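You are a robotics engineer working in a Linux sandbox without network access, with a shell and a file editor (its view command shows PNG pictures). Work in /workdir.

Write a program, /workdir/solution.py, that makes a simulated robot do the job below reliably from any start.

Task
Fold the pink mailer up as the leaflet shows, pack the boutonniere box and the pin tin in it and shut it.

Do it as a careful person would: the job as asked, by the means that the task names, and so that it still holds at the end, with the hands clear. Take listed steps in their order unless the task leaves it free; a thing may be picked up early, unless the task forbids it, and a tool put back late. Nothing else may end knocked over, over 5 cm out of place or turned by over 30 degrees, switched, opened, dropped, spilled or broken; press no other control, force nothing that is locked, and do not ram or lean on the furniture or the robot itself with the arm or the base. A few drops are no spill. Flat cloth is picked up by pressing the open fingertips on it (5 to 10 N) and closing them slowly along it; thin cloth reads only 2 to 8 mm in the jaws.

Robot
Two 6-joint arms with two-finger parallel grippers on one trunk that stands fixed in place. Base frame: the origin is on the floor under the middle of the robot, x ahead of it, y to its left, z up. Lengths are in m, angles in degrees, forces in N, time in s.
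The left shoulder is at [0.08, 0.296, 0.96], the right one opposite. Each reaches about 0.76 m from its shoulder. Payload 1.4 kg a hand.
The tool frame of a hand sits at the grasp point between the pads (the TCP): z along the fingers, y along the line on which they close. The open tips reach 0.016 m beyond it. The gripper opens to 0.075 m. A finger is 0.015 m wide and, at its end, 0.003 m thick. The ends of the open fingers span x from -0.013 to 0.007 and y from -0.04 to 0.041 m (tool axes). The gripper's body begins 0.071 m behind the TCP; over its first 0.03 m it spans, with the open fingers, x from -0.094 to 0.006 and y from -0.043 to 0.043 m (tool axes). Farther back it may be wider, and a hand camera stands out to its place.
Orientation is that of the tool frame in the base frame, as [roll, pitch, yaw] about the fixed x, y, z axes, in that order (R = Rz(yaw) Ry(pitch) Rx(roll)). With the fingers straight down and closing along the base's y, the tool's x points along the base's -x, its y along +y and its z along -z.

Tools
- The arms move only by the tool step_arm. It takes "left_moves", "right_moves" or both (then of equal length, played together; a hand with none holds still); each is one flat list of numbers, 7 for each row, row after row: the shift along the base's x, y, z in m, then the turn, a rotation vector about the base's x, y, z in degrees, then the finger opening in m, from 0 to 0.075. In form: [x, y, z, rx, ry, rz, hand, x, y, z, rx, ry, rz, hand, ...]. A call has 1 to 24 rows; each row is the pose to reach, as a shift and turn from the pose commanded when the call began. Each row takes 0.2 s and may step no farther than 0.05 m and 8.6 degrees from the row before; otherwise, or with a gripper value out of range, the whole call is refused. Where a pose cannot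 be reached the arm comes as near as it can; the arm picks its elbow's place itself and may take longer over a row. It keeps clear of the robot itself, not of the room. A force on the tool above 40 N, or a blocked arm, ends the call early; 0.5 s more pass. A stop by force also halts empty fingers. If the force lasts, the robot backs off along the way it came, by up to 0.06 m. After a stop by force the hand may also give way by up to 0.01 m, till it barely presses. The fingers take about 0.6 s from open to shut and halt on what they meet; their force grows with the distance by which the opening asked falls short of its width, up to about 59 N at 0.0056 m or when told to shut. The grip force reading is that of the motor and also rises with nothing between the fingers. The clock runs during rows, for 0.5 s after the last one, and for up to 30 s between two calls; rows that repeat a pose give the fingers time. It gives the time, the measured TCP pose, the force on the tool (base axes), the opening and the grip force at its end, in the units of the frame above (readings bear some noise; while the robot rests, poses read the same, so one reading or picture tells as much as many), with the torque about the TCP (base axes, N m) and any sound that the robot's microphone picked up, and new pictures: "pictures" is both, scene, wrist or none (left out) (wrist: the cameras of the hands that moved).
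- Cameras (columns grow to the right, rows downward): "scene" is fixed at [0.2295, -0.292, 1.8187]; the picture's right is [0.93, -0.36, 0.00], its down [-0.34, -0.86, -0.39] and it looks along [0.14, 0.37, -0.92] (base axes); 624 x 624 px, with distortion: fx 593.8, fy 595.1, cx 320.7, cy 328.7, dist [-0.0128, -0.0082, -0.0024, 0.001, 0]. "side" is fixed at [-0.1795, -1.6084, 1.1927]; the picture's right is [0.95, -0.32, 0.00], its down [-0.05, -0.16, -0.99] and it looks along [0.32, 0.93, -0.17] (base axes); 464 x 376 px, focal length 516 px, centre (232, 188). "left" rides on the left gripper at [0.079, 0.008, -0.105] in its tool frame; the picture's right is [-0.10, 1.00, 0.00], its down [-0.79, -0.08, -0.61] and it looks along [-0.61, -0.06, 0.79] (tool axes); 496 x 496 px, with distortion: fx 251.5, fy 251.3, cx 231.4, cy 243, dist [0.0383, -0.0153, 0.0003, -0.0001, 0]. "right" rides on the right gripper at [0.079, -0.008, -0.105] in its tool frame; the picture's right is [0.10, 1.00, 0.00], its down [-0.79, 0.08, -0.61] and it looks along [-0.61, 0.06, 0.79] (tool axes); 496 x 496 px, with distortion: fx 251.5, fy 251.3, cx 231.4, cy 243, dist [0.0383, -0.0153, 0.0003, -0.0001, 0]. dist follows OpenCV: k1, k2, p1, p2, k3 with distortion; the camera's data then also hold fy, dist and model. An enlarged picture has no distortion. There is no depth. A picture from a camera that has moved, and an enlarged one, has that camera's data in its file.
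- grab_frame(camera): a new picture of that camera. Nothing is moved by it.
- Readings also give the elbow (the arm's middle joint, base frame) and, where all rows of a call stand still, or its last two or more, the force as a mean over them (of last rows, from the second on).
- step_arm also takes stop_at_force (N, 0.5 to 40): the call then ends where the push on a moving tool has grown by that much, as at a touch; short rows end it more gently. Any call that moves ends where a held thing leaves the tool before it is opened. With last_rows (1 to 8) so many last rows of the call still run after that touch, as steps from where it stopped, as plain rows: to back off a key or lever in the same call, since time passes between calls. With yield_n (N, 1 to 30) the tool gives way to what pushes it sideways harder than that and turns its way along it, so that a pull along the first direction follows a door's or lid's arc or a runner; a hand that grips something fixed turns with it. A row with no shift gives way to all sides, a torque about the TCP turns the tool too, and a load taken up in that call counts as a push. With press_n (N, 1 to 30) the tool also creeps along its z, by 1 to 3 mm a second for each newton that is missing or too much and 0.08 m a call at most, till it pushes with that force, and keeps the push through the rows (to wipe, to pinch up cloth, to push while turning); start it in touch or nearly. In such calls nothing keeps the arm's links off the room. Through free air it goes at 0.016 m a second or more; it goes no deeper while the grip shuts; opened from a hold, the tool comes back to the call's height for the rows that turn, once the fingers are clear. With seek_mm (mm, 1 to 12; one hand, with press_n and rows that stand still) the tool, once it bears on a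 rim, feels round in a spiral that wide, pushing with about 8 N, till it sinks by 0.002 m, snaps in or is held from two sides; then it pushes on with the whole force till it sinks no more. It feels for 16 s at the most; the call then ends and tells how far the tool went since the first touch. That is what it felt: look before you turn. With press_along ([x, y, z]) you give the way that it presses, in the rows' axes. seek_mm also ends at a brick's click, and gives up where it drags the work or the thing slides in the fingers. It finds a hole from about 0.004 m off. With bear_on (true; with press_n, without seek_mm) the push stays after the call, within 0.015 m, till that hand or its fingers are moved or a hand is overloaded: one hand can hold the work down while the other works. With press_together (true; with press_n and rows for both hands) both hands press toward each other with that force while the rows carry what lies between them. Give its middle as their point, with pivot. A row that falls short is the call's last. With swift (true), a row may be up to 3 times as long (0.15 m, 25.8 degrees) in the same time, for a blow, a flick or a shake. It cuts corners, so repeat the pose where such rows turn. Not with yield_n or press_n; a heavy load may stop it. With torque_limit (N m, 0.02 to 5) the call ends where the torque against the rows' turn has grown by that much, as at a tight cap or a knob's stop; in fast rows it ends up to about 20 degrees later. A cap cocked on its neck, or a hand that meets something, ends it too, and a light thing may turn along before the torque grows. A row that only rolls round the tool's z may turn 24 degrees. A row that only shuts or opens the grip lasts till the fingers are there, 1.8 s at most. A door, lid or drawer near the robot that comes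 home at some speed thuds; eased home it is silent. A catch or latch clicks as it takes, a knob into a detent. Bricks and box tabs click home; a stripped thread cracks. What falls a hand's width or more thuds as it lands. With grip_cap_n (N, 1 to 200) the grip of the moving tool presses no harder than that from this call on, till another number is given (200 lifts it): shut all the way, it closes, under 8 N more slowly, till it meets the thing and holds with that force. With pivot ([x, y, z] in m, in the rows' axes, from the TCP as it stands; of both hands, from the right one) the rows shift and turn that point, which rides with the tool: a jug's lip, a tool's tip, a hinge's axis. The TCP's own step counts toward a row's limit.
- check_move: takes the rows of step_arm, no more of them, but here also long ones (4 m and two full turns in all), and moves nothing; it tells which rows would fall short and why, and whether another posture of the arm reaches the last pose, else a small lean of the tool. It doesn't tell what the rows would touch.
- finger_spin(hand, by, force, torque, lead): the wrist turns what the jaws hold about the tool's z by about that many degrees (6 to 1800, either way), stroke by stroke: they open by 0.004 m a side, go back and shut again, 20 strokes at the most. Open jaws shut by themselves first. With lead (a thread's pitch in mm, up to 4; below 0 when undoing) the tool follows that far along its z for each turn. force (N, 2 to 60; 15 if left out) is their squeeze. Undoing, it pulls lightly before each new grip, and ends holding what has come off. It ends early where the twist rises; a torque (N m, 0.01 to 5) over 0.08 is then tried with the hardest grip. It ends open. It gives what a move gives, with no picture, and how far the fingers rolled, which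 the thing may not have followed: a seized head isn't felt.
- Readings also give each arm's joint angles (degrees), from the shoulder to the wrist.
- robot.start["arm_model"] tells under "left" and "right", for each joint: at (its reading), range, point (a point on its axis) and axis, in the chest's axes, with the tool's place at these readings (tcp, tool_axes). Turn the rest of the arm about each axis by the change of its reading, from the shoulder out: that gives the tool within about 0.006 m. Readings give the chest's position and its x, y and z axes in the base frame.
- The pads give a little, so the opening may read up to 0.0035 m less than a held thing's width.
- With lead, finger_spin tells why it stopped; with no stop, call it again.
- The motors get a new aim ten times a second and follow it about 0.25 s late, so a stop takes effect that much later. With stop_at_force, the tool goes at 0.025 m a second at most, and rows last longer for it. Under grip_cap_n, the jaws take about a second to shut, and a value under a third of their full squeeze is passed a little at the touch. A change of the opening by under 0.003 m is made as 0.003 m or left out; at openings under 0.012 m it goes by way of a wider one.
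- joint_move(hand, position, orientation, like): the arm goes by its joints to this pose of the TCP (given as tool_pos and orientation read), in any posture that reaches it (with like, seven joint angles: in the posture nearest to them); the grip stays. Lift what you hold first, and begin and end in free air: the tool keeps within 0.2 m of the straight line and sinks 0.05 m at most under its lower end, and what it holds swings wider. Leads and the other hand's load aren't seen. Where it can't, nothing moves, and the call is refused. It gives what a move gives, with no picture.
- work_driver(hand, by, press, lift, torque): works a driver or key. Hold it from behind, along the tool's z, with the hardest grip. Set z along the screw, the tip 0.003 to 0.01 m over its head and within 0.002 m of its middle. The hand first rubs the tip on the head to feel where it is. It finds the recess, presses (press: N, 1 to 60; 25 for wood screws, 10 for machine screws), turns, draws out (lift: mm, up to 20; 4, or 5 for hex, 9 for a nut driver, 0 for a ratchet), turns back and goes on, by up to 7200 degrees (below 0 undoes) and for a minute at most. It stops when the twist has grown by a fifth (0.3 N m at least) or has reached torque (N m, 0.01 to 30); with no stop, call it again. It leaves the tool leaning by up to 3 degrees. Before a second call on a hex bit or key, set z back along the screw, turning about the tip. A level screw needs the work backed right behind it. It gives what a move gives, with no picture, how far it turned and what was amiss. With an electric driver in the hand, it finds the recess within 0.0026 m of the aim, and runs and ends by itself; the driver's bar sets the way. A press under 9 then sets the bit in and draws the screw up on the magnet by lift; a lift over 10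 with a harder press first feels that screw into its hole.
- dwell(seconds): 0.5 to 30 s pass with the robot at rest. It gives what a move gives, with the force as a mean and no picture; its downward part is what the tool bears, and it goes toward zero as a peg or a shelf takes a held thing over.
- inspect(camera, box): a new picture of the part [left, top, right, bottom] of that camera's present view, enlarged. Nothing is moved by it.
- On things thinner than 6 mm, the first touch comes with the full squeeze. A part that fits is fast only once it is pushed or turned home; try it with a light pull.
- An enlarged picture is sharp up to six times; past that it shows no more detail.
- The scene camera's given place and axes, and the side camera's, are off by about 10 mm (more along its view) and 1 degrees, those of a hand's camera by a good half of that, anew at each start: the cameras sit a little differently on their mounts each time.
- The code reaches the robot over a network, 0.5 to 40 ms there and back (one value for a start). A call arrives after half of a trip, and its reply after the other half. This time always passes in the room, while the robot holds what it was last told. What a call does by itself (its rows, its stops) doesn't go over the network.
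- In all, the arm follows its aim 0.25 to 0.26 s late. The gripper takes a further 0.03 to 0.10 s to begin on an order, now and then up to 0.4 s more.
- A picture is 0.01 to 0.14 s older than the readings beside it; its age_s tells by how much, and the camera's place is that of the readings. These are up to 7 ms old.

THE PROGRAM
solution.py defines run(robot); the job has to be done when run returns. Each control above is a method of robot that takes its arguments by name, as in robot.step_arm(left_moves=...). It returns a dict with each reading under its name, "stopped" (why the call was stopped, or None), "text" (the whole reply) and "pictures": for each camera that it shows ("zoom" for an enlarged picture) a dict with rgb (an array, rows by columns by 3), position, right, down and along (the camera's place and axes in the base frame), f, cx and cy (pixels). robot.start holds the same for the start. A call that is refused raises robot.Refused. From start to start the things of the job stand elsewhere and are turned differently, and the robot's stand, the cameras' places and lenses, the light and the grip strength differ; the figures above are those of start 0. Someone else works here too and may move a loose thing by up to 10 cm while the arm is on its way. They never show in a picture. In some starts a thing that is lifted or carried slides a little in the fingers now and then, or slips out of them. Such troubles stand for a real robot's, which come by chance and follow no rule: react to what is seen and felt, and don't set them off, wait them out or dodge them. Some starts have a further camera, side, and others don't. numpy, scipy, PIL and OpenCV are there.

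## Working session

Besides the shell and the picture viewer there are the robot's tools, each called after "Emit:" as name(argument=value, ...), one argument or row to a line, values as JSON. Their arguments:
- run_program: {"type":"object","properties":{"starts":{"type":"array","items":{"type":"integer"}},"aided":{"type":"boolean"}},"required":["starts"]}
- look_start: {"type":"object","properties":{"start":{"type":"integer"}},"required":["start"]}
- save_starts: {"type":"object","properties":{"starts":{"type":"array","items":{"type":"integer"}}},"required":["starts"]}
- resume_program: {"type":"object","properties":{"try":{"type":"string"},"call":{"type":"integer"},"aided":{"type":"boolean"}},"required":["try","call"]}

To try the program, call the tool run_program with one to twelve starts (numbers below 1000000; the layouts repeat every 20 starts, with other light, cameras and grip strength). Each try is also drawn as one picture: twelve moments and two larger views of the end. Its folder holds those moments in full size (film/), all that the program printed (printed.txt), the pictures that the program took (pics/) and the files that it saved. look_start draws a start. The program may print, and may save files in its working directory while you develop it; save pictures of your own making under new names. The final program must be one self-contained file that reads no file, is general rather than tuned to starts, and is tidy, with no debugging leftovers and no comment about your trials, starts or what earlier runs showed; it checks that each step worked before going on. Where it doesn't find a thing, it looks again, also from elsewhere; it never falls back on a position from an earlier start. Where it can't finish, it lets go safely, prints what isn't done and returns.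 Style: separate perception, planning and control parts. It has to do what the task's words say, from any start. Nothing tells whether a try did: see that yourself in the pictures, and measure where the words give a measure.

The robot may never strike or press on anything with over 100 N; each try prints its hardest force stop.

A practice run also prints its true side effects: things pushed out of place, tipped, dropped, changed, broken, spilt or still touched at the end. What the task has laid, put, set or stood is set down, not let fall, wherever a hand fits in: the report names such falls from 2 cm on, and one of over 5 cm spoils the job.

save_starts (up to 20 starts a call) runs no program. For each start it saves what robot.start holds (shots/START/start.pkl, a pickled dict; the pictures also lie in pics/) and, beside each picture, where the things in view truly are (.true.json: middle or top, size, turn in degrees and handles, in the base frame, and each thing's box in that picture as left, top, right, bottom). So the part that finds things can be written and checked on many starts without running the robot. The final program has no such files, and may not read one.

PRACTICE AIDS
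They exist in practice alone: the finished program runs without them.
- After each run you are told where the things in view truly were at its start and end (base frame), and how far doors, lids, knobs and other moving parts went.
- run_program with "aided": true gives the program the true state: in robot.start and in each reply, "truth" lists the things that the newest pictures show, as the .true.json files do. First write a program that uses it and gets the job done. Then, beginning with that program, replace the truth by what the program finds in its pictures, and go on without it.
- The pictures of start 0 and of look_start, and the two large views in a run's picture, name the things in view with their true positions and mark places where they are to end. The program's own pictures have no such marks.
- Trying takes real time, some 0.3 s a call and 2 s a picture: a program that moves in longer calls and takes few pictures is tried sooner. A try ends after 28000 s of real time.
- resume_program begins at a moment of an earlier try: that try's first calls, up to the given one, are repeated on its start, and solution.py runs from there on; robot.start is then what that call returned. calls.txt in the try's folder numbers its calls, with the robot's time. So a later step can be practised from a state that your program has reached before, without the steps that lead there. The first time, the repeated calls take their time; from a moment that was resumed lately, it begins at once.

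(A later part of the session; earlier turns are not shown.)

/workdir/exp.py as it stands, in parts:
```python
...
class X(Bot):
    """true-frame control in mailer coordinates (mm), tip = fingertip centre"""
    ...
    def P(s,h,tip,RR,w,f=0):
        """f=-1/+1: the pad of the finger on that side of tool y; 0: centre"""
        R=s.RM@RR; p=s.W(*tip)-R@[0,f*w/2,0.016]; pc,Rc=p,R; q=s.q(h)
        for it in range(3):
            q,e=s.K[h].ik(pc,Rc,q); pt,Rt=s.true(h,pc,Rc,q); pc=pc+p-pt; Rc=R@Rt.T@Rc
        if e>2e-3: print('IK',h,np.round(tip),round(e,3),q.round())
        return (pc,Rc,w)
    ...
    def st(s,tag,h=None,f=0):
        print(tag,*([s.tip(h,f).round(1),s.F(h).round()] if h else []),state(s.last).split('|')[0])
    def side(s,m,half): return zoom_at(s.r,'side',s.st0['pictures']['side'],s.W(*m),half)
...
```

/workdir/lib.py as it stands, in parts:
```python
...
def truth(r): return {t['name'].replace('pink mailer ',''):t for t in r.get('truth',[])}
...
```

```bash
cd /workdir; ls; cat lib.py; cat exp.py; cat solution.py
```

```text
__pycache__
cal14.pkl
cal3.pkl
calfit.py
calfit2.py
exp.py
fit14.pkl
fit3.pkl
geo.py
gr.py
last.sh
lib.py
mont.py
pics
rect.py
runs
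shots
solution.py
start0
t.py
tips.py
v
vis0.py
import numpy as np, pickle, time, re
np.set_printoptions(suppress=True,linewidth=160)
from scipy.spatial.transform import Rotation as Rot
def rv(v): return Rot.from_rotvec(np.radians(v)).as_matrix()
def Rx(a): return rv([a,0,0])
def Ry(a): return rv([0,a,0])
def Rz(a): return rv([0,0,a])
def rpy(o): return Rot.from_euler('xyz',o,degrees=True).as_matrix()
def torpy(R): return Rot.from_matrix(R).as_euler('xyz',degrees=True)
def logR(R): return np.degrees(Rot.from_matrix(R).as_rotvec())
DOWN=np.diag([-1.,1,-1])
J=[0,1,3,4,5,6]
class Kin:
    def __init__(s,start,side):
        m=start['arm_model'][side]
        s.q0=np.array(m['at'])[J]; s.lim=np.array(m['range'])[J]
        s.P=np.array(m['point'])[J]+[0,0,0.96]; s.A=np.array(m['axis'])[J]; s.A/=np.linalg.norm(s.A,axis=1)[:,None]
        s.p0=np.array(m['tcp'])+[0,0,0.96]; s.R0=Rot.from_matrix(np.array(m['tool_axes']).T).as_matrix()
    def fk(s,q,full=False):
        R=np.eye(3); t=np.zeros(3); Ps=[];As=[];Ts=[]
        for i in range(6):
            Ps.append(R@s.P[i]+t); As.append(R@s.A[i])
            Ri=rv(s.A[i]*(q[i]-s.q0[i]))
            t=t+R@(s.P[i]-Ri@s.P[i]); R=R@Ri; Ts.append((R,t))
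        if full: return R@s.p0+t,R@s.R0,np.array(Ps),np.array(As),Ts
        return R@s.p0+t,R@s.R0
    def ik(s,p,R,q=None):
        q=np.array(s.q0 if q is None else q,float)
        for it in range(60):
            pp,RR,Ps,As,_=s.fk(q,True)
            e=np.r_[p-pp,0.2*np.radians(logR(R@RR.T))]
            if np.linalg.norm(e)<1e-4: break
            Jm=np.vstack([np.cross(As,pp-Ps).T,0.2*As.T])
            dq=np.degrees(np.linalg.solve(Jm.T@Jm+1e-5*np.eye(6),Jm.T@e))
            dq*=min(1,20/np.abs(dq).max())
            q=np.clip(q+dq,s.lim[:,0],s.lim[:,1])
        return q,np.linalg.norm(e)
class Bot:
    def __init__(s,robot,cmd=None):
        s.r=robot; s.last=robot.start; s.log=[]
        s.cmd=cmd or {h:[np.array(s.last[h+'_tool_pos']),rpy(s.last[h+'_orientation']),min(0.075,s.last[h+'_width'])] for h in ('left','right')}
    def pose(s,h): return np.array(s.last[h+'_tool_pos']),rpy(s.last[h+'_orientation'])
    def dense(s,h,way,step,ang):
        p,R,w=s.cmd[h]; out=[]
        for (p1,R1,w1) in way:
            p1=p if p1 is None else np.array(p1,float); R1=R if R1 is None else R1; w1=w if w1 is None else w1
            d=logR(R1@R.T); n=max(1,int(np.ceil(max(np.linalg.norm(p1-p)/step,np.linalg.norm(d)/ang))))
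            for k in range(1,n+1): out.append((p+(p1-p)*k/n,rv(d*k/n)@R,w+(w1-w)*k/n))
            p,R,w=p1,R1,w1
        return out
    def go(s,left=None,right=None,step=0.04,ang=8,pictures=None,**kw):
        D={h:s.dense(h,w,step,ang) for h,w in (('left',left),('right',right)) if w}
        n=max(len(d) for d in D.values())
        for h in D: D[h]+= [D[h][-1]]*(n-len(D[h]))
        for i in range(0,n,24):
            a={}
            for h in D:
                p,R,w=s.cmd[h]
                a[h+'_moves']=[float(x) for (p1,R1,w1) in D[h][i:i+24] for x in (*(p1-p),*logR(R1@R.T),min(0.075,max(0,w1)))]
            if pictures and i+24>=n: a['pictures']=pictures
            r=s.r.step_arm(**a,**kw); s.last=r
            for h in D: s.cmd[h]=list(D[h][i:i+24][-1])
            odd=[l for l in r['text'].split('\n') if not re.match(r'(t:|left_|right_|chest|left joints allow|right joints allow)',l)]
            if odd: print('NOTE',' / '.join(odd)[:300])
            if r['stopped'] or any('row ' in l for l in odd):
                for h in D: s.cmd[h][0],s.cmd[h][1]=s.pose(h)
                break
        return r
    def show(s,h,tag=''):
        p,R=s.pose(h); c=s.cmd[h]
        print(tag,h,'t',s.last['t'],'p',np.round(p,4),'err',np.round((p-c[0])*1000,1),'rot',np.round(logR(R@c[1].T),1),'F',s.last[h+'_wrist_force'],'w',s.last[h+'_width'],'g',s.last[h+'_grip_force'])
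def truth(r): return {t['name'].replace('pink mailer ',''):t for t in r.get('truth',[])}
import cv2
def camR(c): return np.array([c['right'],c['down'],c['along']],float)
def project(c,P):
    d=(np.atleast_2d(P)-np.array(c['position']))@camR(c).T
    x=d[:,0]/d[:,2]; y=d[:,1]/d[:,2]
    if 'dist' in c:
        k1,k2,p1,p2,k3=c['dist']; r=x*x+y*y; g=1+k1*r+k2*r*r+k3*r**3
        x,y=x*g+2*p1*x*y+p2*(r+2*x*x),y*g+p1*(r+2*y*y)+2*p2*x*y
    return np.c_[c['cx']+c['f']*x,c['cy']+c.get('fy',c['f'])*y]
def zoom_at(robot,cam,c,P,half):
    u,v=project(c,P)[0]; H,W=c['rgb'].shape[:2]; hv=half*H/W
    u=np.clip(u,half,W-half); v=np.clip(v,hv,H-hv)
    return robot.inspect(camera=cam,box=[int(u-half),int(v-hv),int(u+half),int(v+hv)])
def Mframe(T):
    m=T['pink mailer']; return np.array(m['centre'][:2]+[0.73]),Rz(m['yaw']+90)
import os,re
def startno(): return int(re.search(r'start(\d+)',os.getcwd()).group(1))
SH={'outer wall':'O','inner wall':'I','wall top':'T','front ear':'FE','back ear':'BE','lid wing':'W','front wall':'F','back wall':'B','tuck flap':'K','left ':'l','right ':'r'}
def short(k):
    for a,b in SH.items(): k=k.replace(a,b)
    return k
def state(r):
    T=truth(r); m=T.get('pink mailer',{})
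    return ' '.join(f"{short(k)}={v['now']:.0f}" for k,v in sorted(T.items()) if 'now' in v and abs(v['now'])>0.4)+f" | {m.get('centre')} {m.get('yaw')} {m.get('tilt')}"
def tcp(tip,R): return tip-R@[0,0,0.016]
from vis0 import *
from tips import tip_offset
def skew(t): return np.array([[0,-t[2],t[1]],[t[2],0,-t[0]],[-t[1],t[0],0]])
def feats(K,q,pc=None):
    p,R,Ps,As,Ts=K.fk(q,True); pc=p if pc is None else pc
    Js=np.vstack([np.cross(As,pc-Ps).T,As.T])
    com=[(Ps[1]+Ps[2])/2,(Ps[2]+Ps[3])/2,(Ps[3]+Ps[4])/2,Ps[5],p+R@[-0.04,0,-0.1]]; ms=[1.2,1.0,0.4,0.4,0.6]
    G=np.array([sum(ms[k]*np.cross(com[k]-Ps[j],[0,0,-9.8])@As[j] for k in range(max(j-1,0),5)) for j in range(6)])
    M=np.zeros((6,6)); M[:3,:3]=R; M[3:,3:]=R
    B=np.eye(6); B[:3,3:]=-skew(pc-Ps[0])
    return np.hstack([M,Js,Js*G*0.3,B*([.1]*3+[.3]*3)])
def makecal(sn):
    res=pickle.load(open(f'fit{sn}.pkl','rb')); st,out=pickle.load(open(f'runs/011_start{sn}/cal.pkl','rb')); cal={}
    for h in ('left','right'):
        K=Kin(st,h); A=[];b=[]
        for hh,r,c,c2,n,m,C in res:
            if hh!=h: continue
            q=np.array(r[h+'_joint angles'])[J]; pc=np.array(c['position']); e=np.r_[c2['position']-pc,np.radians(logR(camR(c2).T@camR(c)))]
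            W=np.linalg.cholesky(np.linalg.inv(C+np.diag([1e-3]*3+[3e-3]*3)**2)).T; A.append(W@feats(K,q,pc)); b.append(W@e)
        A=np.array(A);b=np.array(b); w=np.ones(len(A)); sg=np.r_[[.005]*3,[.01]*3,[0.03]*18]
        for it in range(4):
            x=np.linalg.lstsq(np.vstack([(A*w[:,None,None]).reshape(-1,24),np.diag(1/sg)]),np.r_[(b*w[:,None]).ravel(),np.zeros(24)],rcond=None)[0]
            w=1/np.sqrt(1+((b-A@x)**2).sum(1)/6)
        O=[tip_offset(r['pictures'][h],np.array(r[h+'_tool_pos']),rpy(r[h+'_orientation']),r[h+'_width']) for hh,r in out if hh==h]
        cal[h]=(x,np.median([o for o in O if o is not None],0))
    pickle.dump(cal,open(f'cal{sn}.pkl','wb'))
class X(Bot):
    """true-frame control in mailer coordinates (mm), tip = fingertip centre"""
    def __init__(s,robot):
        super().__init__(robot); sn=startno(); s.st0=pickle.load(open(f'/workdir/shots/{sn}/start.pkl','rb'))
        s.cal=pickle.load(open(f'/workdir/cal{sn}.pkl','rb')); s.K={h:Kin(s.st0,h) for h in s.cal}
        cwd=os.getcwd(); os.chdir('/workdir'); s.c,s.RM=exactM(sn); os.chdir(cwd); s.c0,s.RM0=s.c.copy(),s.RM.copy(); s.T0=truth({'truth':__import__('json').load(open(f'/workdir/shots/{sn}/pics/000_scene.true.json'))['things']})['pink mailer']
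        s.T={}; s.track()
    def track(s):
        m=truth(s.last).get('pink mailer')
        if m: s.c=s.c0+np.r_[np.array(m['centre'][:2])-s.T0['centre'][:2],0]; s.RM=Rz(m['yaw']-s.T0['yaw'])@s.RM0
    def W(s,x,y,z): return s.c+s.RM@np.array([x,y,z])/1000
    def true(s,h,p,R,q):
        x,t=s.cal[h]; m=np.array([0.079,0.008 if h=='left' else -0.008,-0.105]); pc=p+R@m
        e=feats(s.K[h],q,pc)@x; R2=rv(np.degrees(e[3:]))@R
        return pc+e[:3]-R2@(m+t),R2
    def q(s,h): return np.array(s.last[h+'_joint angles'])[J]
    def P(s,h,tip,RR,w,f=0):
        """f=-1/+1: the pad of the finger on that side of tool y; 0: centre"""
        R=s.RM@RR; p=s.W(*tip)-R@[0,f*w/2,0.016]; pc,Rc=p,R; q=s.q(h)
        for it in range(3):
            q,e=s.K[h].ik(pc,Rc,q); pt,Rt=s.true(h,pc,Rc,q); pc=pc+p-pt; Rc=R@Rt.T@Rc
        if e>2e-3: print('IK',h,np.round(tip),round(e,3),q.round())
        return (pc,Rc,w)
    def tip(s,h,f=0):
        p,R=s.true(h,*s.pose(h),s.q(h)); return s.RM.T@(p+R@[0,f*s.last[h+'_width']/2,0.016]-s.c)*1000
    def F(s,h): return s.RM.T@np.array(s.last[h+'_wrist_force'])
    def st(s,tag,h=None,f=0):
        print(tag,*([s.tip(h,f).round(1),s.F(h).round()] if h else []),state(s.last).split('|')[0])
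    def side(s,m,half): return zoom_at(s.r,'side',s.st0['pictures']['side'],s.W(*m),half)
    def scene(s,m,half):
        r=zoom_at(s.r,'scene',s.st0['pictures']['scene'],s.W(*m),half)
        return r
if __name__=='__main__':
    makecal(3); makecal(14)
import sys,os; sys.path.insert(0,'/workdir')
from exp import *
def run(robot):
    b=X(robot); L,R='left','right'
    RL=Rx(-15)@DOWN
    b.go(left=[b.P(L,(0,135,80),RL,0),b.P(L,(0,135,15),RL,0)]); b.go(left=[b.P(L,(0,135,-8),RL,0)],step=0.004); b.st('hold',L)
    RR=Ry(-8)@Rz(90)@DOWN; w=0.06; Y=-40
    print((RR@[0,1,0]).round(2),(RR@[0,0,1]).round(2))
    T=lambda x,z,w=w: b.P(R,(x,Y,z),RR,w,1)
    b.go(right=[T(-126,100),T(-126,10)],pictures='wrist')
    b.go(right=[T(-126,-2)],step=0.003); b.st('touch',R,1)
    b.go(right=[T(-112,-2)],step=0.003); b.st('push',R,1)
    b.go(right=[T(-112,1)],step=0.001); b.st('push',R,1)
    arc=lambda A,r: [T(-56.4-r*np.cos(np.radians(a)),1+r*np.sin(np.radians(a))) for a in A]
    b.go(right=arc([3,6,10,15,20,25,30],56),step=0.004); b.st(30,R,1)
    b.go(right=arc([35,40,45,50],56),step=0.004); b.st(50,R,1)
    b.side((-80,0,30),70)
    for a in (60,90,110,130,150,165):
        r=45; b.go(right=[T(-56.4-r*np.cos(np.radians(k)),1+r*np.sin(np.radians(k))+(4 if k>120 else 0),0.075) for k in range(50,a+1,10)]+[(None,None,None)],step=0.01); b.st(a,R,1)
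        b.go(right=[T(-56.4-r*np.cos(np.radians(k)),1+r*np.sin(np.radians(k)),0.075) for k in range(a,49,-10)]+[T(-125,30,0.075)],step=0.01); b.st('back')
    b.last=robot.dwell(seconds=20); b.st('dwell')
    b.side((-80,0,30),70)
```

```bash
cd /workdir; cat vis0.py; cat tips.py; cat last.sh mont.py; ls calfit*; ls runs
```

```text
from lib import *
from scipy.ndimage import map_coordinates, gaussian_filter
HALF=[(290,0),(290,52.4),(287.3,62.4),(280,69.7),(270,72.4),(231.8,72.4),(231.8,77.3),(224.5,77.3),(204.5,132.8),(170.5,132.8),(146.5,115.8),(136.7,105.3),(129.6,94.7),(125.8,84.3),(124.5,77.3),(121.9,77.3),(121.9,85),(119.2,85),(117.3,112),(103,137),(63.3,137),(59.2,133),(59.2,88),(57.7,94),(57.7,153.3),(53.6,153.3),(53.6,160.3),(50.6,222.2),(40.7,222.2),(39,225),(21,225),(19.3,222.2),(0,222.2)]
front=[(-x,y) for x,y in HALF[::-1][1:16]]+[(-121,85),(-121,11),(-115.5,9.5),(-111.5,5.5),(-110,0)]
H=HALF+front
OUT=np.array(H+[(x,-y) for x,y in H[::-1][1:-1]])
SLOTS=[np.array([(18,79.2),(41.5,79.2),(41.5,84),(18,84)])*[a,b] for a in (1,-1) for b in (1,-1)]
def samples(step=4):
    P=[];N=[];ID=[]
    for k,poly in enumerate([OUT]+SLOTS):
        area=np.sum(poly[:,0]*np.roll(poly[:,1],-1)-poly[:,1]*np.roll(poly[:,0],-1))
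        for i,(a,b) in enumerate(zip(poly,np.roll(poly,-1,0))):
            L=np.linalg.norm(b-a)
            if L<8: continue
            n=np.array([b[1]-a[1],a[0]-b[0]])/L*np.sign(area)*(1 if k==0 else -1)
            for t in np.arange(2.5,L-2,step):
                p=a+(b-a)*t/L
                if k==0 and 56<abs(p[0])<61 and 85<abs(p[1])<139: continue
                P.append([*p,3]);N.append([*n,0]);ID.append(k*100+i)
    return np.array(P)/1000,np.array(N),np.array(ID)
SP,SN,SID=samples()
def pinkness(rgb):
    f=rgb.astype(np.float32); s=f.sum(-1)+30
    return np.minimum((f[...,0]-f[...,1])/s*1.0-0.035,(f[...,2]-f[...,1])/s+0.035)
def moved(c,x):
    d=dict(c); R=camR(c)@rv(np.degrees(x[3:])).T
    d['position']=np.array(c['position'])+x[:3]; d['right'],d['down'],d['along']=R; return d
def fitflat(c,c0,RM,ranges=(30,20,12,6,4,3,3),dbg=None):
    f=c['rgb'].astype(np.float32); G=gaussian_filter(f,(0.7,0.7,0))
    P=c0+SP@RM.T; N=SN@RM.T; x=np.zeros(6); Hh,Ww=f.shape[:2]
    pk=np.clip(gaussian_filter(pinkness(G),0.7)/0.03,-1,1)
    lum=G.sum(-1)/3
    for rg in ranges:
        cc=moved(c,x); dep=(P-cc['position'])@cc['along']; d=(P-cc['position'])/np.maximum(dep,1e-3)[:,None]
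        uv=project(cc,P); T=np.c_[-N[:,1],N[:,0],0*N[:,0]]
        t=project(cc,P+T*1e-3)-uv; n=np.c_[t[:,1],-t[:,0]]; n/=np.linalg.norm(n,axis=1)[:,None]+1e-9
        n*=np.sign(((project(cc,P+N*1e-3)-uv)*n).sum(1))[:,None]
        ok=(dep>0.03)&(np.linalg.norm(d,axis=1)<1.75)&(uv>4).all(1)&(uv[:,0]<Ww-5)&(uv[:,1]<Hh-5)
        s=np.arange(-rg-4,rg+4.1,0.5); S=uv[ok,None]+n[ok,None]*s[None,:,None]
        get=lambda I: map_coordinates(I,[S[...,1],S[...,0]],order=1,mode='nearest')
        pr=get(pk); L=get(lum); B=get(G[...,2])
        if rg>6: sc=(pr[:,:-16]+pr[:,4:-12]-pr[:,12:-4]-pr[:,16:])/4+0.2*(B[:,6:-10]-B[:,10:-6])/40
        else: sc=(B[:,7:-9]-B[:,9:-7])/(B[:,2:-14]+10)*3*(pr[:,2:-14]>0.3)
        ss=s[8:-8]; i=np.argmax(sc*(1-0.3*(ss/rg)**2),1); k=np.arange(len(i)); i1=np.clip(i,1,len(ss)-2)
        a,b_,cc_=sc[k,i1-1],sc[k,i1],sc[k,i1+1]; off=ss[i1]+0.5*np.clip((a-cc_)/(2*(a-2*b_+cc_)-1e-9),-1,1)
        good=(sc[k,i]>0.35)&(i==i1)
        if rg>6: good&=L[k,np.minimum(i+8+14,len(s)-1)]>0.45*L[k,i+2]
        tgt=(uv[ok]+n[ok]*off[:,None])[good]; nn=n[ok][good]; PP=P[ok][good]
        for it in range(4):
            fun=lambda x:((project(moved(c,x),PP)-tgt)*nn).sum(1)
            r=fun(x); Jm=np.array([(fun(x+np.eye(6)[j]*1e-5)-r)/1e-5 for j in range(6)]).T
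            sig=max(0.4,rg/5/(1+it)); w=1/(1+(r/sig)**2)/sig**2; pri=np.diag(1/np.array([.01]*3+[.05]*3)**2)
            A=Jm.T@(Jm*w[:,None])/8+pri; x=x-np.linalg.solve(A,Jm.T@(w*r)/8+pri@x)
    r=fun(x); inl=np.abs(r)<1
    if dbg is not None:
        im=cv2.resize(c['rgb'],None,fx=2,fy=2,interpolation=cv2.INTER_CUBIC)
        for p in project(moved(c,x),P[ok]): cv2.circle(im,(int(p[0]*2+1),int(p[1]*2+1)),1,(0,0,255),-1)
        for p in tgt[inl]: cv2.circle(im,(int(p[0]*2+1),int(p[1]*2+1)),1,(0,255,0),-1)
        dbg.append(im)
    return moved(c,x),int(inl.sum()),int(good.sum()),r[inl].std(),np.linalg.inv(A),(SID[ok][good][inl],r[inl]*dep[ok][good][inl]/c['f']*1000)
def exactM(start_no):
    import glob,json
    T={}
    for f in glob.glob(f'shots/{start_no%20}/pics/*.true.json'):
        for t in json.load(open(f))['things']: T[t['name'].replace('pink mailer ','')]=t
    G={'pink mailer':(0,0),'back wall':(89.2,0),'front wall':(-88.7,0),'lid':(176.8,0)}
    for n,s in (('left ',1),('right ',-1)):
        for k,v in {'back ear':(87.7,110),'front ear':(-87.7,110),'inner wall':(0,192),'outer wall':(0,121),'wall top':(0,156.9),'lid wing':(176.5,101)}.items(): G[n+k]=(v[0],v[1]*s)
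    A=np.array([G[k] for k in T if k in G])/1000; B=np.array([T[k]['centre'][:2] for k in T if k in G])
    a=A-A.mean(0); b=B-B.mean(0); th=np.arctan2((a[:,0]*b[:,1]-a[:,1]*b[:,0]).sum(),(a*b).sum()); R=Rz(np.degrees(th))
    return np.r_[B.mean(0)-R[:2,:2]@A.mean(0),0.73],R
if __name__=='__main__':
    import sys
    from PIL import Image
    for sn in (3,14):
        st,out=pickle.load(open(f'runs/011_start{sn}/cal.pkl','rb')); c0,RM=exactM(sn); dbg=[]; res=[]; RES={}
        for h,r in out:
            c=r['pictures'][h]; c2,n,m,sd,C,(ids,rr)=fitflat(c,c0,RM,dbg=dbg)
            res.append((h,{k:v for k,v in r.items() if k!='pictures'},{k:v for k,v in c.items() if k!='rgb'},{k:v for k,v in c2.items() if k!='rgb'},n,m,C))
            for i,x in zip(ids,rr): RES.setdefault(i,[]).append(x)
        print([f'{x[4]}/{x[5]}' for x in res])
        pickle.dump(res,open(f'fit{sn}.pkl','wb'))
        print({int(k):round(float(np.median(v)),2) for k,v in sorted(RES.items()) if abs(np.median(v))>0.25 and len(v)>20})
        Image.fromarray(np.vstack([np.hstack(dbg[0:40:20]),np.hstack(dbg[10:50:30])])).resize((1400,1400)).save('v/a.png')
from vis0 import *
def find_tip(rgb,uv,r=22):
    g=gaussian_filter(rgb.astype(np.float32).sum(-1),0.6); u,v=np.round(uv).astype(int)
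    S=4; patch=cv2.resize(g[v-r:v+2*r,u-r:u+r],None,fx=S,fy=S,interpolation=cv2.INTER_CUBIC)
    lo=np.percentile(patch[-S*10:],15); hi=np.median(patch[:S*r])
    if hi<1.5*lo: return None
    lab=cv2.connectedComponents((patch<(lo+hi)/2).astype(np.uint8))[1]
    k=np.bincount(lab[-1][lab[-1]>0]).argmax(); ys,xs=np.nonzero(lab==k); top=ys<ys.min()+2*S
    if ys.min()==0: return None
    return np.array([u-r+(xs[top].mean()+0.5)/S-0.5,v-r+ys.min()/S-0.5])
def ray(c,uv):
    K=np.array([[c['f'],0,c['cx']],[0,c.get('fy',c['f']),c['cy']],[0,0,1.]])
    xy=cv2.undistortPoints(np.array(uv,float).reshape(-1,1,2),K,np.array(c.get('dist',[0]*5),float)).reshape(-1,2)
    d=np.c_[xy,np.ones(len(xy))]@camR(c); return d/np.linalg.norm(d,axis=1)[:,None]
def tip_offset(c,p,R,w,T0=(0.006,0.0012,0.016)):
    T=np.array([[T0[0],s*(w/2+T0[1]),T0[2]] for s in (-1,1)]); P=p+T@R.T
    uv=[find_tip(c['rgb'],x) for x in project(c,P)]
    if any(x is None for x in uv): return None
    d=ray(c,uv); A=[np.eye(3)-np.outer(x,x) for x in d]
    t=np.linalg.lstsq(np.vstack(A),np.concatenate([a@(x-c['position']) for a,x in zip(A,P)]),rcond=None)[0]
    return R.T@t
if __name__=='__main__':
    O=[]
    for sn in range(20):
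        st=pickle.load(open(f'shots/{sn}/start.pkl','rb'))
        for h in ('left','right'):
            t=tip_offset(st['pictures'][h],np.array(st[h+'_tool_pos']),rpy(st[h+'_orientation']),st[h+'_width'])
            if t is not None: O.append(t*1000)
    O=np.array(O); print(len(O),np.median(O,0),O.mean(0),O.std(0))
    for sn in (3,14):
        st,out=pickle.load(open(f'runs/011_start{sn}/cal.pkl','rb'))
        for h in ('left','right'):
            O=[tip_offset(r['pictures'][h],np.array(r[h+'_tool_pos']),rpy(r[h+'_orientation']),r[h+'_width']) for hh,r in out if hh==h]
            O=np.array([o for o in O if o is not None])*1000; print(sn,h,len(O),np.median(O,0).round(2),O.std(0).round(2))
#!/bin/bash
# usage: last.sh cols size [glob]  -> montage of newest run's pictures
d=$(ls -d /workdir/runs/* | tail -1); cd $d/pics; python3 /workdir/mont.py /workdir/v/a.png $1 $2 $(ls ${3:-*}.png | grep -v ^000)
import sys
from PIL import Image, ImageDraw
out=sys.argv[1]; cols=int(sys.argv[2]); size=int(sys.argv[3]); fs=sys.argv[4:]
rows=(len(fs)+cols-1)//cols
W=Image.new('RGB',(size*cols,size*rows))
for i,f in enumerate(fs):
    im=Image.open(f).convert('RGB'); s=size/max(im.size); im=im.resize((int(im.size[0]*s),int(im.size[1]*s)),Image.LANCZOS)
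    ImageDraw.Draw(im).text((3,3),f.split('/')[-1],fill=(255,255,0))
    W.paste(im,(size*(i%cols),size*(i//cols)))
W.save(out)
calfit.py
calfit2.py
002_start1
003_start3
004_start4
005_start3
006_start23
006_start3
006_start43
007_start3
008_start14
009_start14
010_start14
011_start14
011_start3
012_start14
```

View /workdir/start0/pics/000_scene.png

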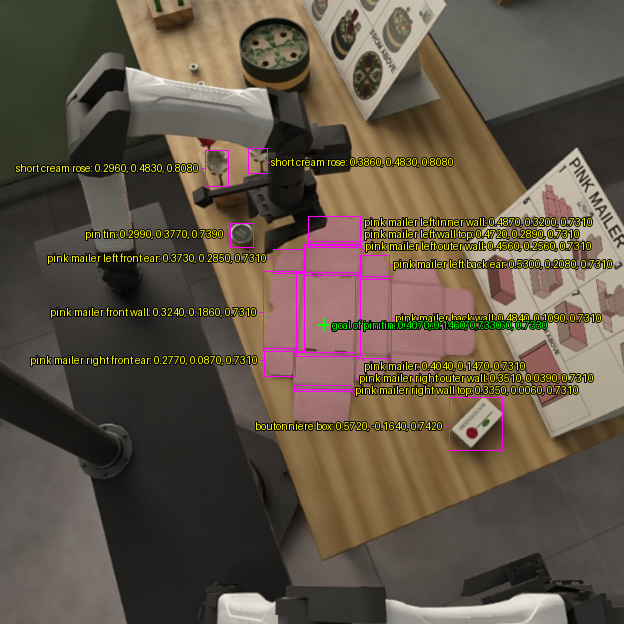

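```bash
cd /workdir; ls v pics runs/012_start14 runs/012_start14/film; python3 mont.py v/a.png 4 400 shots/{3,14,0,1}/pics/000_scene.png shots/{3,14,0,1}/pics/000_side.png
```

```text
pics:

runs/012_start14:
calls.txt
film
film.png
pics
printed.txt
solution.py

runs/012_start14/film:
00_0s.png
01_7s.png
02_7s.png
03_14s.png
04_14s.png
05_20s.png
06_20s.png
07_26s.png
08_26s.png
09_50s.png
10_50s.png
11_50s.png

v:
a.png
m0.png
m1.png
m2.png
rect.png
```

View /workdir/v/a.png

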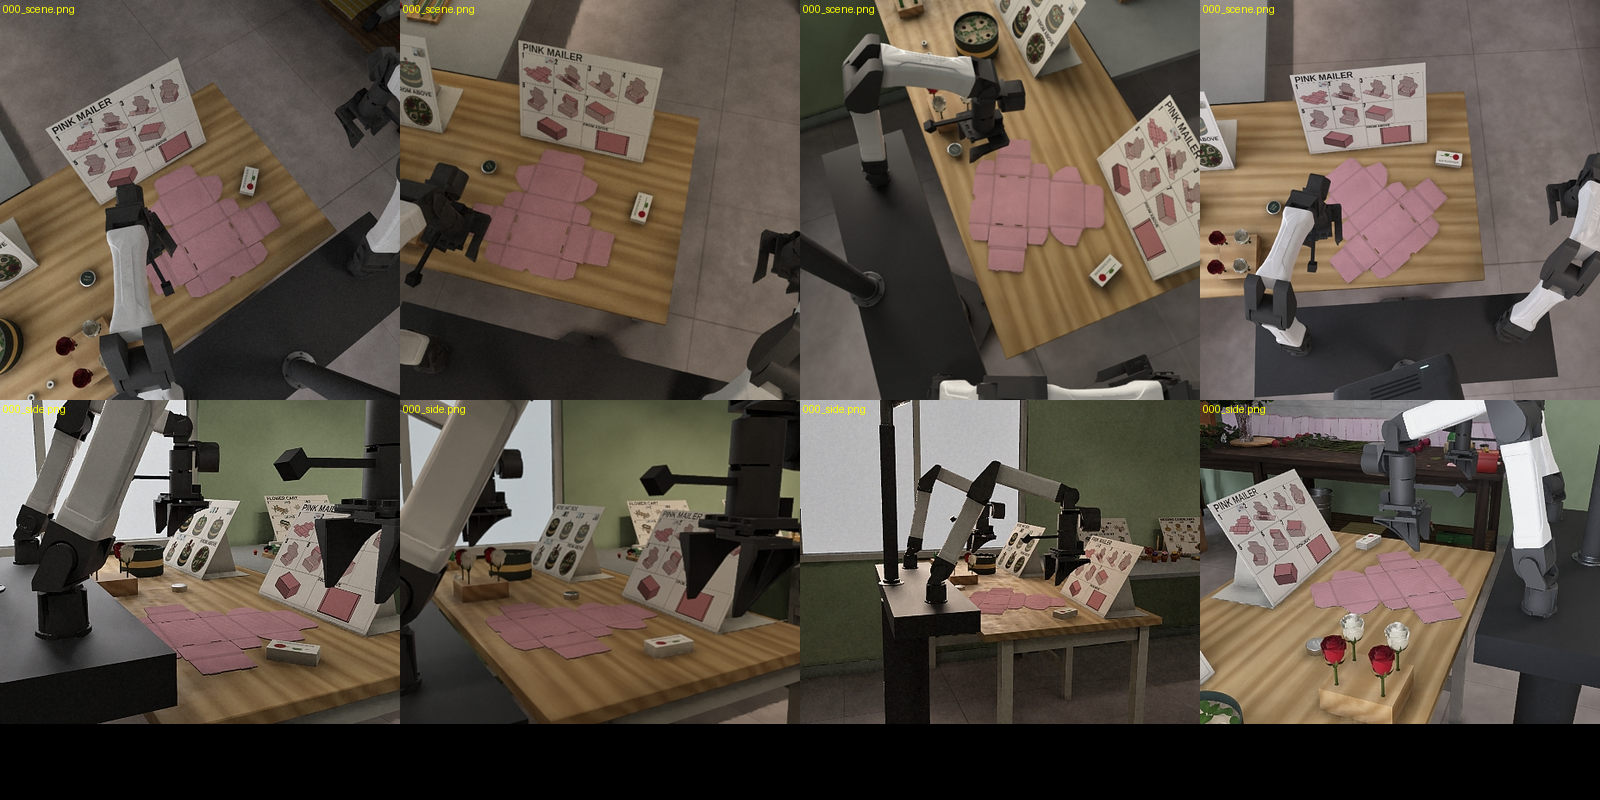

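```bash
cd /workdir; cat > solution.py <<'E'
import sys,os; sys.path.insert(0,'/workdir')
from exp import *
def run(robot):
    b=X(robot); L,R='left','right'
    RL=Rx(15)@DOWN
    b.go(right=[b.P(R,(0,-135,80),RL,0),b.P(R,(0,-135,15),RL,0)]); b.go(right=[b.P(R,(0,-135,-8),RL,0)],step=0.004); b.st('hold',R)
    RR=Ry(-8)@Rz(-90)@DOWN; w=0.06; Y=40
    T=lambda x,z,w=w: b.P(L,(x,Y,z),RR,w,-1)
    b.go(left=[T(-126,100),T(-126,10)],pictures='wrist')
    b.go(left=[T(-126,-2)],step=0.003); b.st('touch',L,-1)
    b.go(left=[T(-112,-2)],step=0.003); b.st('push',L,-1)
    b.go(left=[T(-112,1)],step=0.001); b.st('push',L,-1)
    arc=lambda A,r: [T(-56.4-r*np.cos(np.radians(a)),1+r*np.sin(np.radians(a))) for a in A]
    b.go(left=arc([3,6,10,15,20,25,30],56),step=0.004); b.st(30,L,-1)
    b.go(left=arc([35,40,45,50],56),step=0.004); b.st(50,L,-1)
    b.side((-80,0,30),70)
    for a in (60,90,110,130,150,165):
        r=45; b.go(left=[T(-56.4-r*np.cos(np.radians(k)),1+r*np.sin(np.radians(k))+(4 if k>120 else 0),0.075) for k in range(50,a+1,10)]+[(None,None,None)],step=0.01); b.st(a,L,-1)
        b.go(left=[T(-56.4-r*np.cos(np.radians(k)),1+r*np.sin(np.radians(k)),0.075) for k in range(a,49,-10)]+[T(-125,30,0.075)],step=0.01); b.st('back')
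    b.last=robot.dwell(seconds=20); b.st('dwell')
    b.side((-80,0,30),70)
E
```

```text
(no output)
```

Emit:
run_program(
  starts=[14],
  aided=true,
)

```text
start 14: the program ran to its end; ended at 75 s after 23 calls; force stops 0; side effects: mailer right side is still touched; picture: runs/013_start14/film.png
truly, at the start (base frame, m): pink mailer middle [0.443, 0.188, 0.731], turned -91.0 degrees; boutonniere box middle [0.59, -0.098, 0.742], turned 175.0 degrees; pink mailer inside top [0.447, 0.188, 0.733], turned -91.0 degrees; pin tin middle [0.621, 0.407, 0.739], turned -133.0 degrees; pink mailer left front ear middle [0.357, 0.299, 0.731], turned to -0.0 degrees (shut 90.0, open 0.0); pink mailer front wall middle [0.355, 0.189, 0.731], turned to 0.0 degrees (shut 90.0, open 0.0); short cream rose middle [0.346, 0.533, 0.808], turned -90.0 degrees; pink mailer left outer wall middle [0.444, 0.309, 0.731], turned to -0.0 degrees (shut 90.0, open 0.0); pink mailer left wall top middle [0.445, 0.345, 0.731], turned to 0.0 degrees (shut 90.0, open 0.0); pink mailer left inner wall middle [0.445, 0.38, 0.731], turned to 0.0 degrees (shut 90.0, open 0.0); short cream rose middle [0.436, 0.533, 0.808], turned -90.0 degrees; pink mailer right front ear middle [0.355, 0.079, 0.731], turned to -0.0 degrees (shut 90.0, open 0.0); pink mailer left back ear middle [0.532, 0.297, 0.731], turned to 0.0 degrees (shut 90.0, open 0.0); short red rose middle [0.346, 0.609, 0.808], turned -90.0 degrees; pink mailer back wall middle [0.532, 0.187, 0.731], turned to -0.0 degrees (shut 90.0, open 0.0); rose rack middle [0.39, 0.572, 0.755], turned -90.0 degrees
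truly, at the end (base frame, m): pink mailer middle [0.444, 0.189, 0.731], turned -91.0 degrees; boutonniere box middle [0.59, -0.098, 0.742], turned 175.0 degrees; pink mailer inside top [0.448, 0.189, 0.733], turned -91.0 degrees; pin tin middle [0.621, 0.407, 0.739], turned -133.0 degrees; pink mailer right outer wall middle [0.442, 0.068, 0.731], turned to -0.0 degrees (shut 90.0, open 0.0); pink mailer right wall top middle [0.442, 0.032, 0.731], turned to 0.5 degrees (shut 90.0, open 0.0); pink mailer right inner wall middle [0.441, -0.003, 0.732], turned to -0.0 degrees (shut 90.0, open 0.0); pink mailer front wall middle [0.355, 0.19, 0.732], turned to 0.9 degrees (shut 90.0, open 0.0); pink mailer left front ear middle [0.358, 0.3, 0.732], turned to -0.0 degrees (shut 90.0, open 0.0); pink mailer right back ear middle [0.53, 0.078, 0.732], turned to 1.3 degrees (shut 90.0, open 0.0); pink mailer right front ear middle [0.355, 0.08, 0.733], turned to 1.2 degrees (shut 90.0, open 0.0); pink mailer left outer wall middle [0.446, 0.31, 0.732], turned to -0.0 degrees (shut 90.0, open 0.0); pink mailer left wall top middle [0.446, 0.346, 0.732], turned to 0.0 degrees (shut 90.0, open 0.0); pink mailer back wall middle [0.533, 0.188, 0.731], turned to 0.0 degrees (shut 90.0, open 0.0); pink mailer right lid wing middle [0.619, 0.085, 0.732], turned to 1.2 degrees (shut 90.0, open 0.0); pink mailer left inner wall middle [0.447, 0.381, 0.732], turned to 0.0 degrees (shut 90.0, open 0.0)
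truly, parts that move: pink mailer left front ear turns from 90 (shut) to 0 (open) degrees: -0 at the start, -0 to -0 on the way, -0 at the end; pink mailer front wall turns from 90 (shut) to 0 (open) degrees: 0 at the start, 0 to 1 on the way, 0.9 at the end; pink mailer left outer wall turns from 90 (shut) to 0 (open) degrees: -0 at the start, -0.1 to -0 on the way, -0 at the end; pink mailer left wall top turns from 90 (shut) to 0 (open) degrees: 0 at the start, 0 to 0 on the way, 0 at the end; pink mailer left inner wall turns from 90 (shut) to 0 (open) degrees: 0 at the start, 0 to 0 on the way, 0 at the end; pink mailer right front ear turns from 90 (shut) to 0 (open) degrees: -0 at the start, -0 to 1.3 on the way, 1.2 at the end; pink mailer left back ear turns from 90 (shut) to 0 (open) degrees: 0 at the start, 0 to 0 on the way, -0 at the end; pink mailer back wall turns from 90 (shut) to 0 (open) degrees: -0 at the start, -0 to -0 on the way, 0 at the end
hold [  -1.3 -134.2    1.5] [ 2. -1. 13.]  
touch [-125.9   40.6    1. ] [-1. -0. 10.]  
push [-125.    41.2    0.8] [-5. -3. 13.]  
push [-124.7   41.2    1.1] [-3. -2.  9.]  
30 [-105.5   38.8   27.6] [-0.  0. -0.] F=1 rBE=1 rFE=1 rW=1 
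50 [-92.2  38.6  42.8] [-1. -0. -2.] F=1 rBE=1 rFE=1 rW=1 
60 [-77.9  40.2  40.1] [-1.  0.  1.] F=1 rBE=1 rFE=1 
back F=1 rBE=1 rFE=1 rW=1 
90 [-54.8  40.7  46.4] [-2.  0.  1.] F=1 rBE=1 rFE=1 
back F=1 rBE=1 rFE=1 rW=1 
110 [-39.4  39.9  43.7] [-2. -0.  0.] F=1 rBE=1 rFE=1 
back F=1 rBE=1 rFE=1 rW=1 
130 [-25.7  40.2  41. ] [-2. -0.  0.] F=1 rBE=1 rFE=1 rT=0 
back F=1 rBE=1 rFE=1 rW=1 rT=0 
150 [-18.5  40.8  28. ] [-1.  1.  1.] F=1 rBE=1 rFE=1 rT=0 
back F=1 rBE=1 rFE=1 rW=1 rT=0 
165 [-14.1  41.3  20.8] [-3. -0.  0.] F=1 rBE=1 rFE=1 rT=0 
back F=1 rBE=1 rFE=1 rW=1 rT=0 
dwell F=1 rBE=1 rFE=1 rW=1 rT=0
```

```bash
cd /workdir; cat > solution.py <<'E'
import sys,os; sys.path.insert(0,'/workdir')
from exp import *
def run(robot):
    b=X(robot); L,R='left','right'
    RL=Rx(15)@DOWN
    b.go(right=[b.P(R,(0,-135,80),RL,0),b.P(R,(0,-135,15),RL,0)]); b.go(right=[b.P(R,(0,-135,-10),RL,0)],step=0.004); b.st('hold',R)
    RR=Ry(-8)@Rz(-90)@DOWN; w=0.06; Y=40
    T=lambda x,z,w=w: b.P(L,(x,Y,z),RR,w,-1)
    b.go(left=[T(-126,100),T(-126,10)])
    b.go(left=[T(-126,-1)],step=0.003); b.st('touch',L,-1)
    b.go(left=[T(-108,-1)],step=0.003); b.st('push',L,-1)
    for z in (1,2.5,4,5.5,7,9):
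        b.go(left=[T(-108,z)],step=0.0005); b.st(z,L,-1)
    arc=lambda A,r: [T(-56.4-r*np.cos(np.radians(a)),1+r*np.sin(np.radians(a))) for a in A]
    b.go(left=arc([10,15,20,25,30],54),step=0.003); b.st(30,L,-1)
    if truth(b.last)['front wall']['now']<10: return
    b.go(left=arc([35,40,45,50],54),step=0.004); b.st(50,L,-1)
    b.side((-80,0,30),70)
    for a in (60,90,110,130,150,165):
        r=45; b.go(left=[T(-56.4-r*np.cos(np.radians(k)),1+r*np.sin(np.radians(k))+(4 if k>120 else 0),0.075) for k in range(50,a+1,10)]+[(None,None,None)],step=0.01); b.st(a,L,-1)
        b.go(left=[T(-56.4-r*np.cos(np.radians(k)),1+r*np.sin(np.radians(k)),0.075) for k in range(a,49,-10)]+[T(-125,30,0.075)],step=0.01); b.st('back')
    b.last=robot.dwell(seconds=20); b.st('dwell')
    b.side((-80,0,30),70)
E
```

```text
(no output)
```

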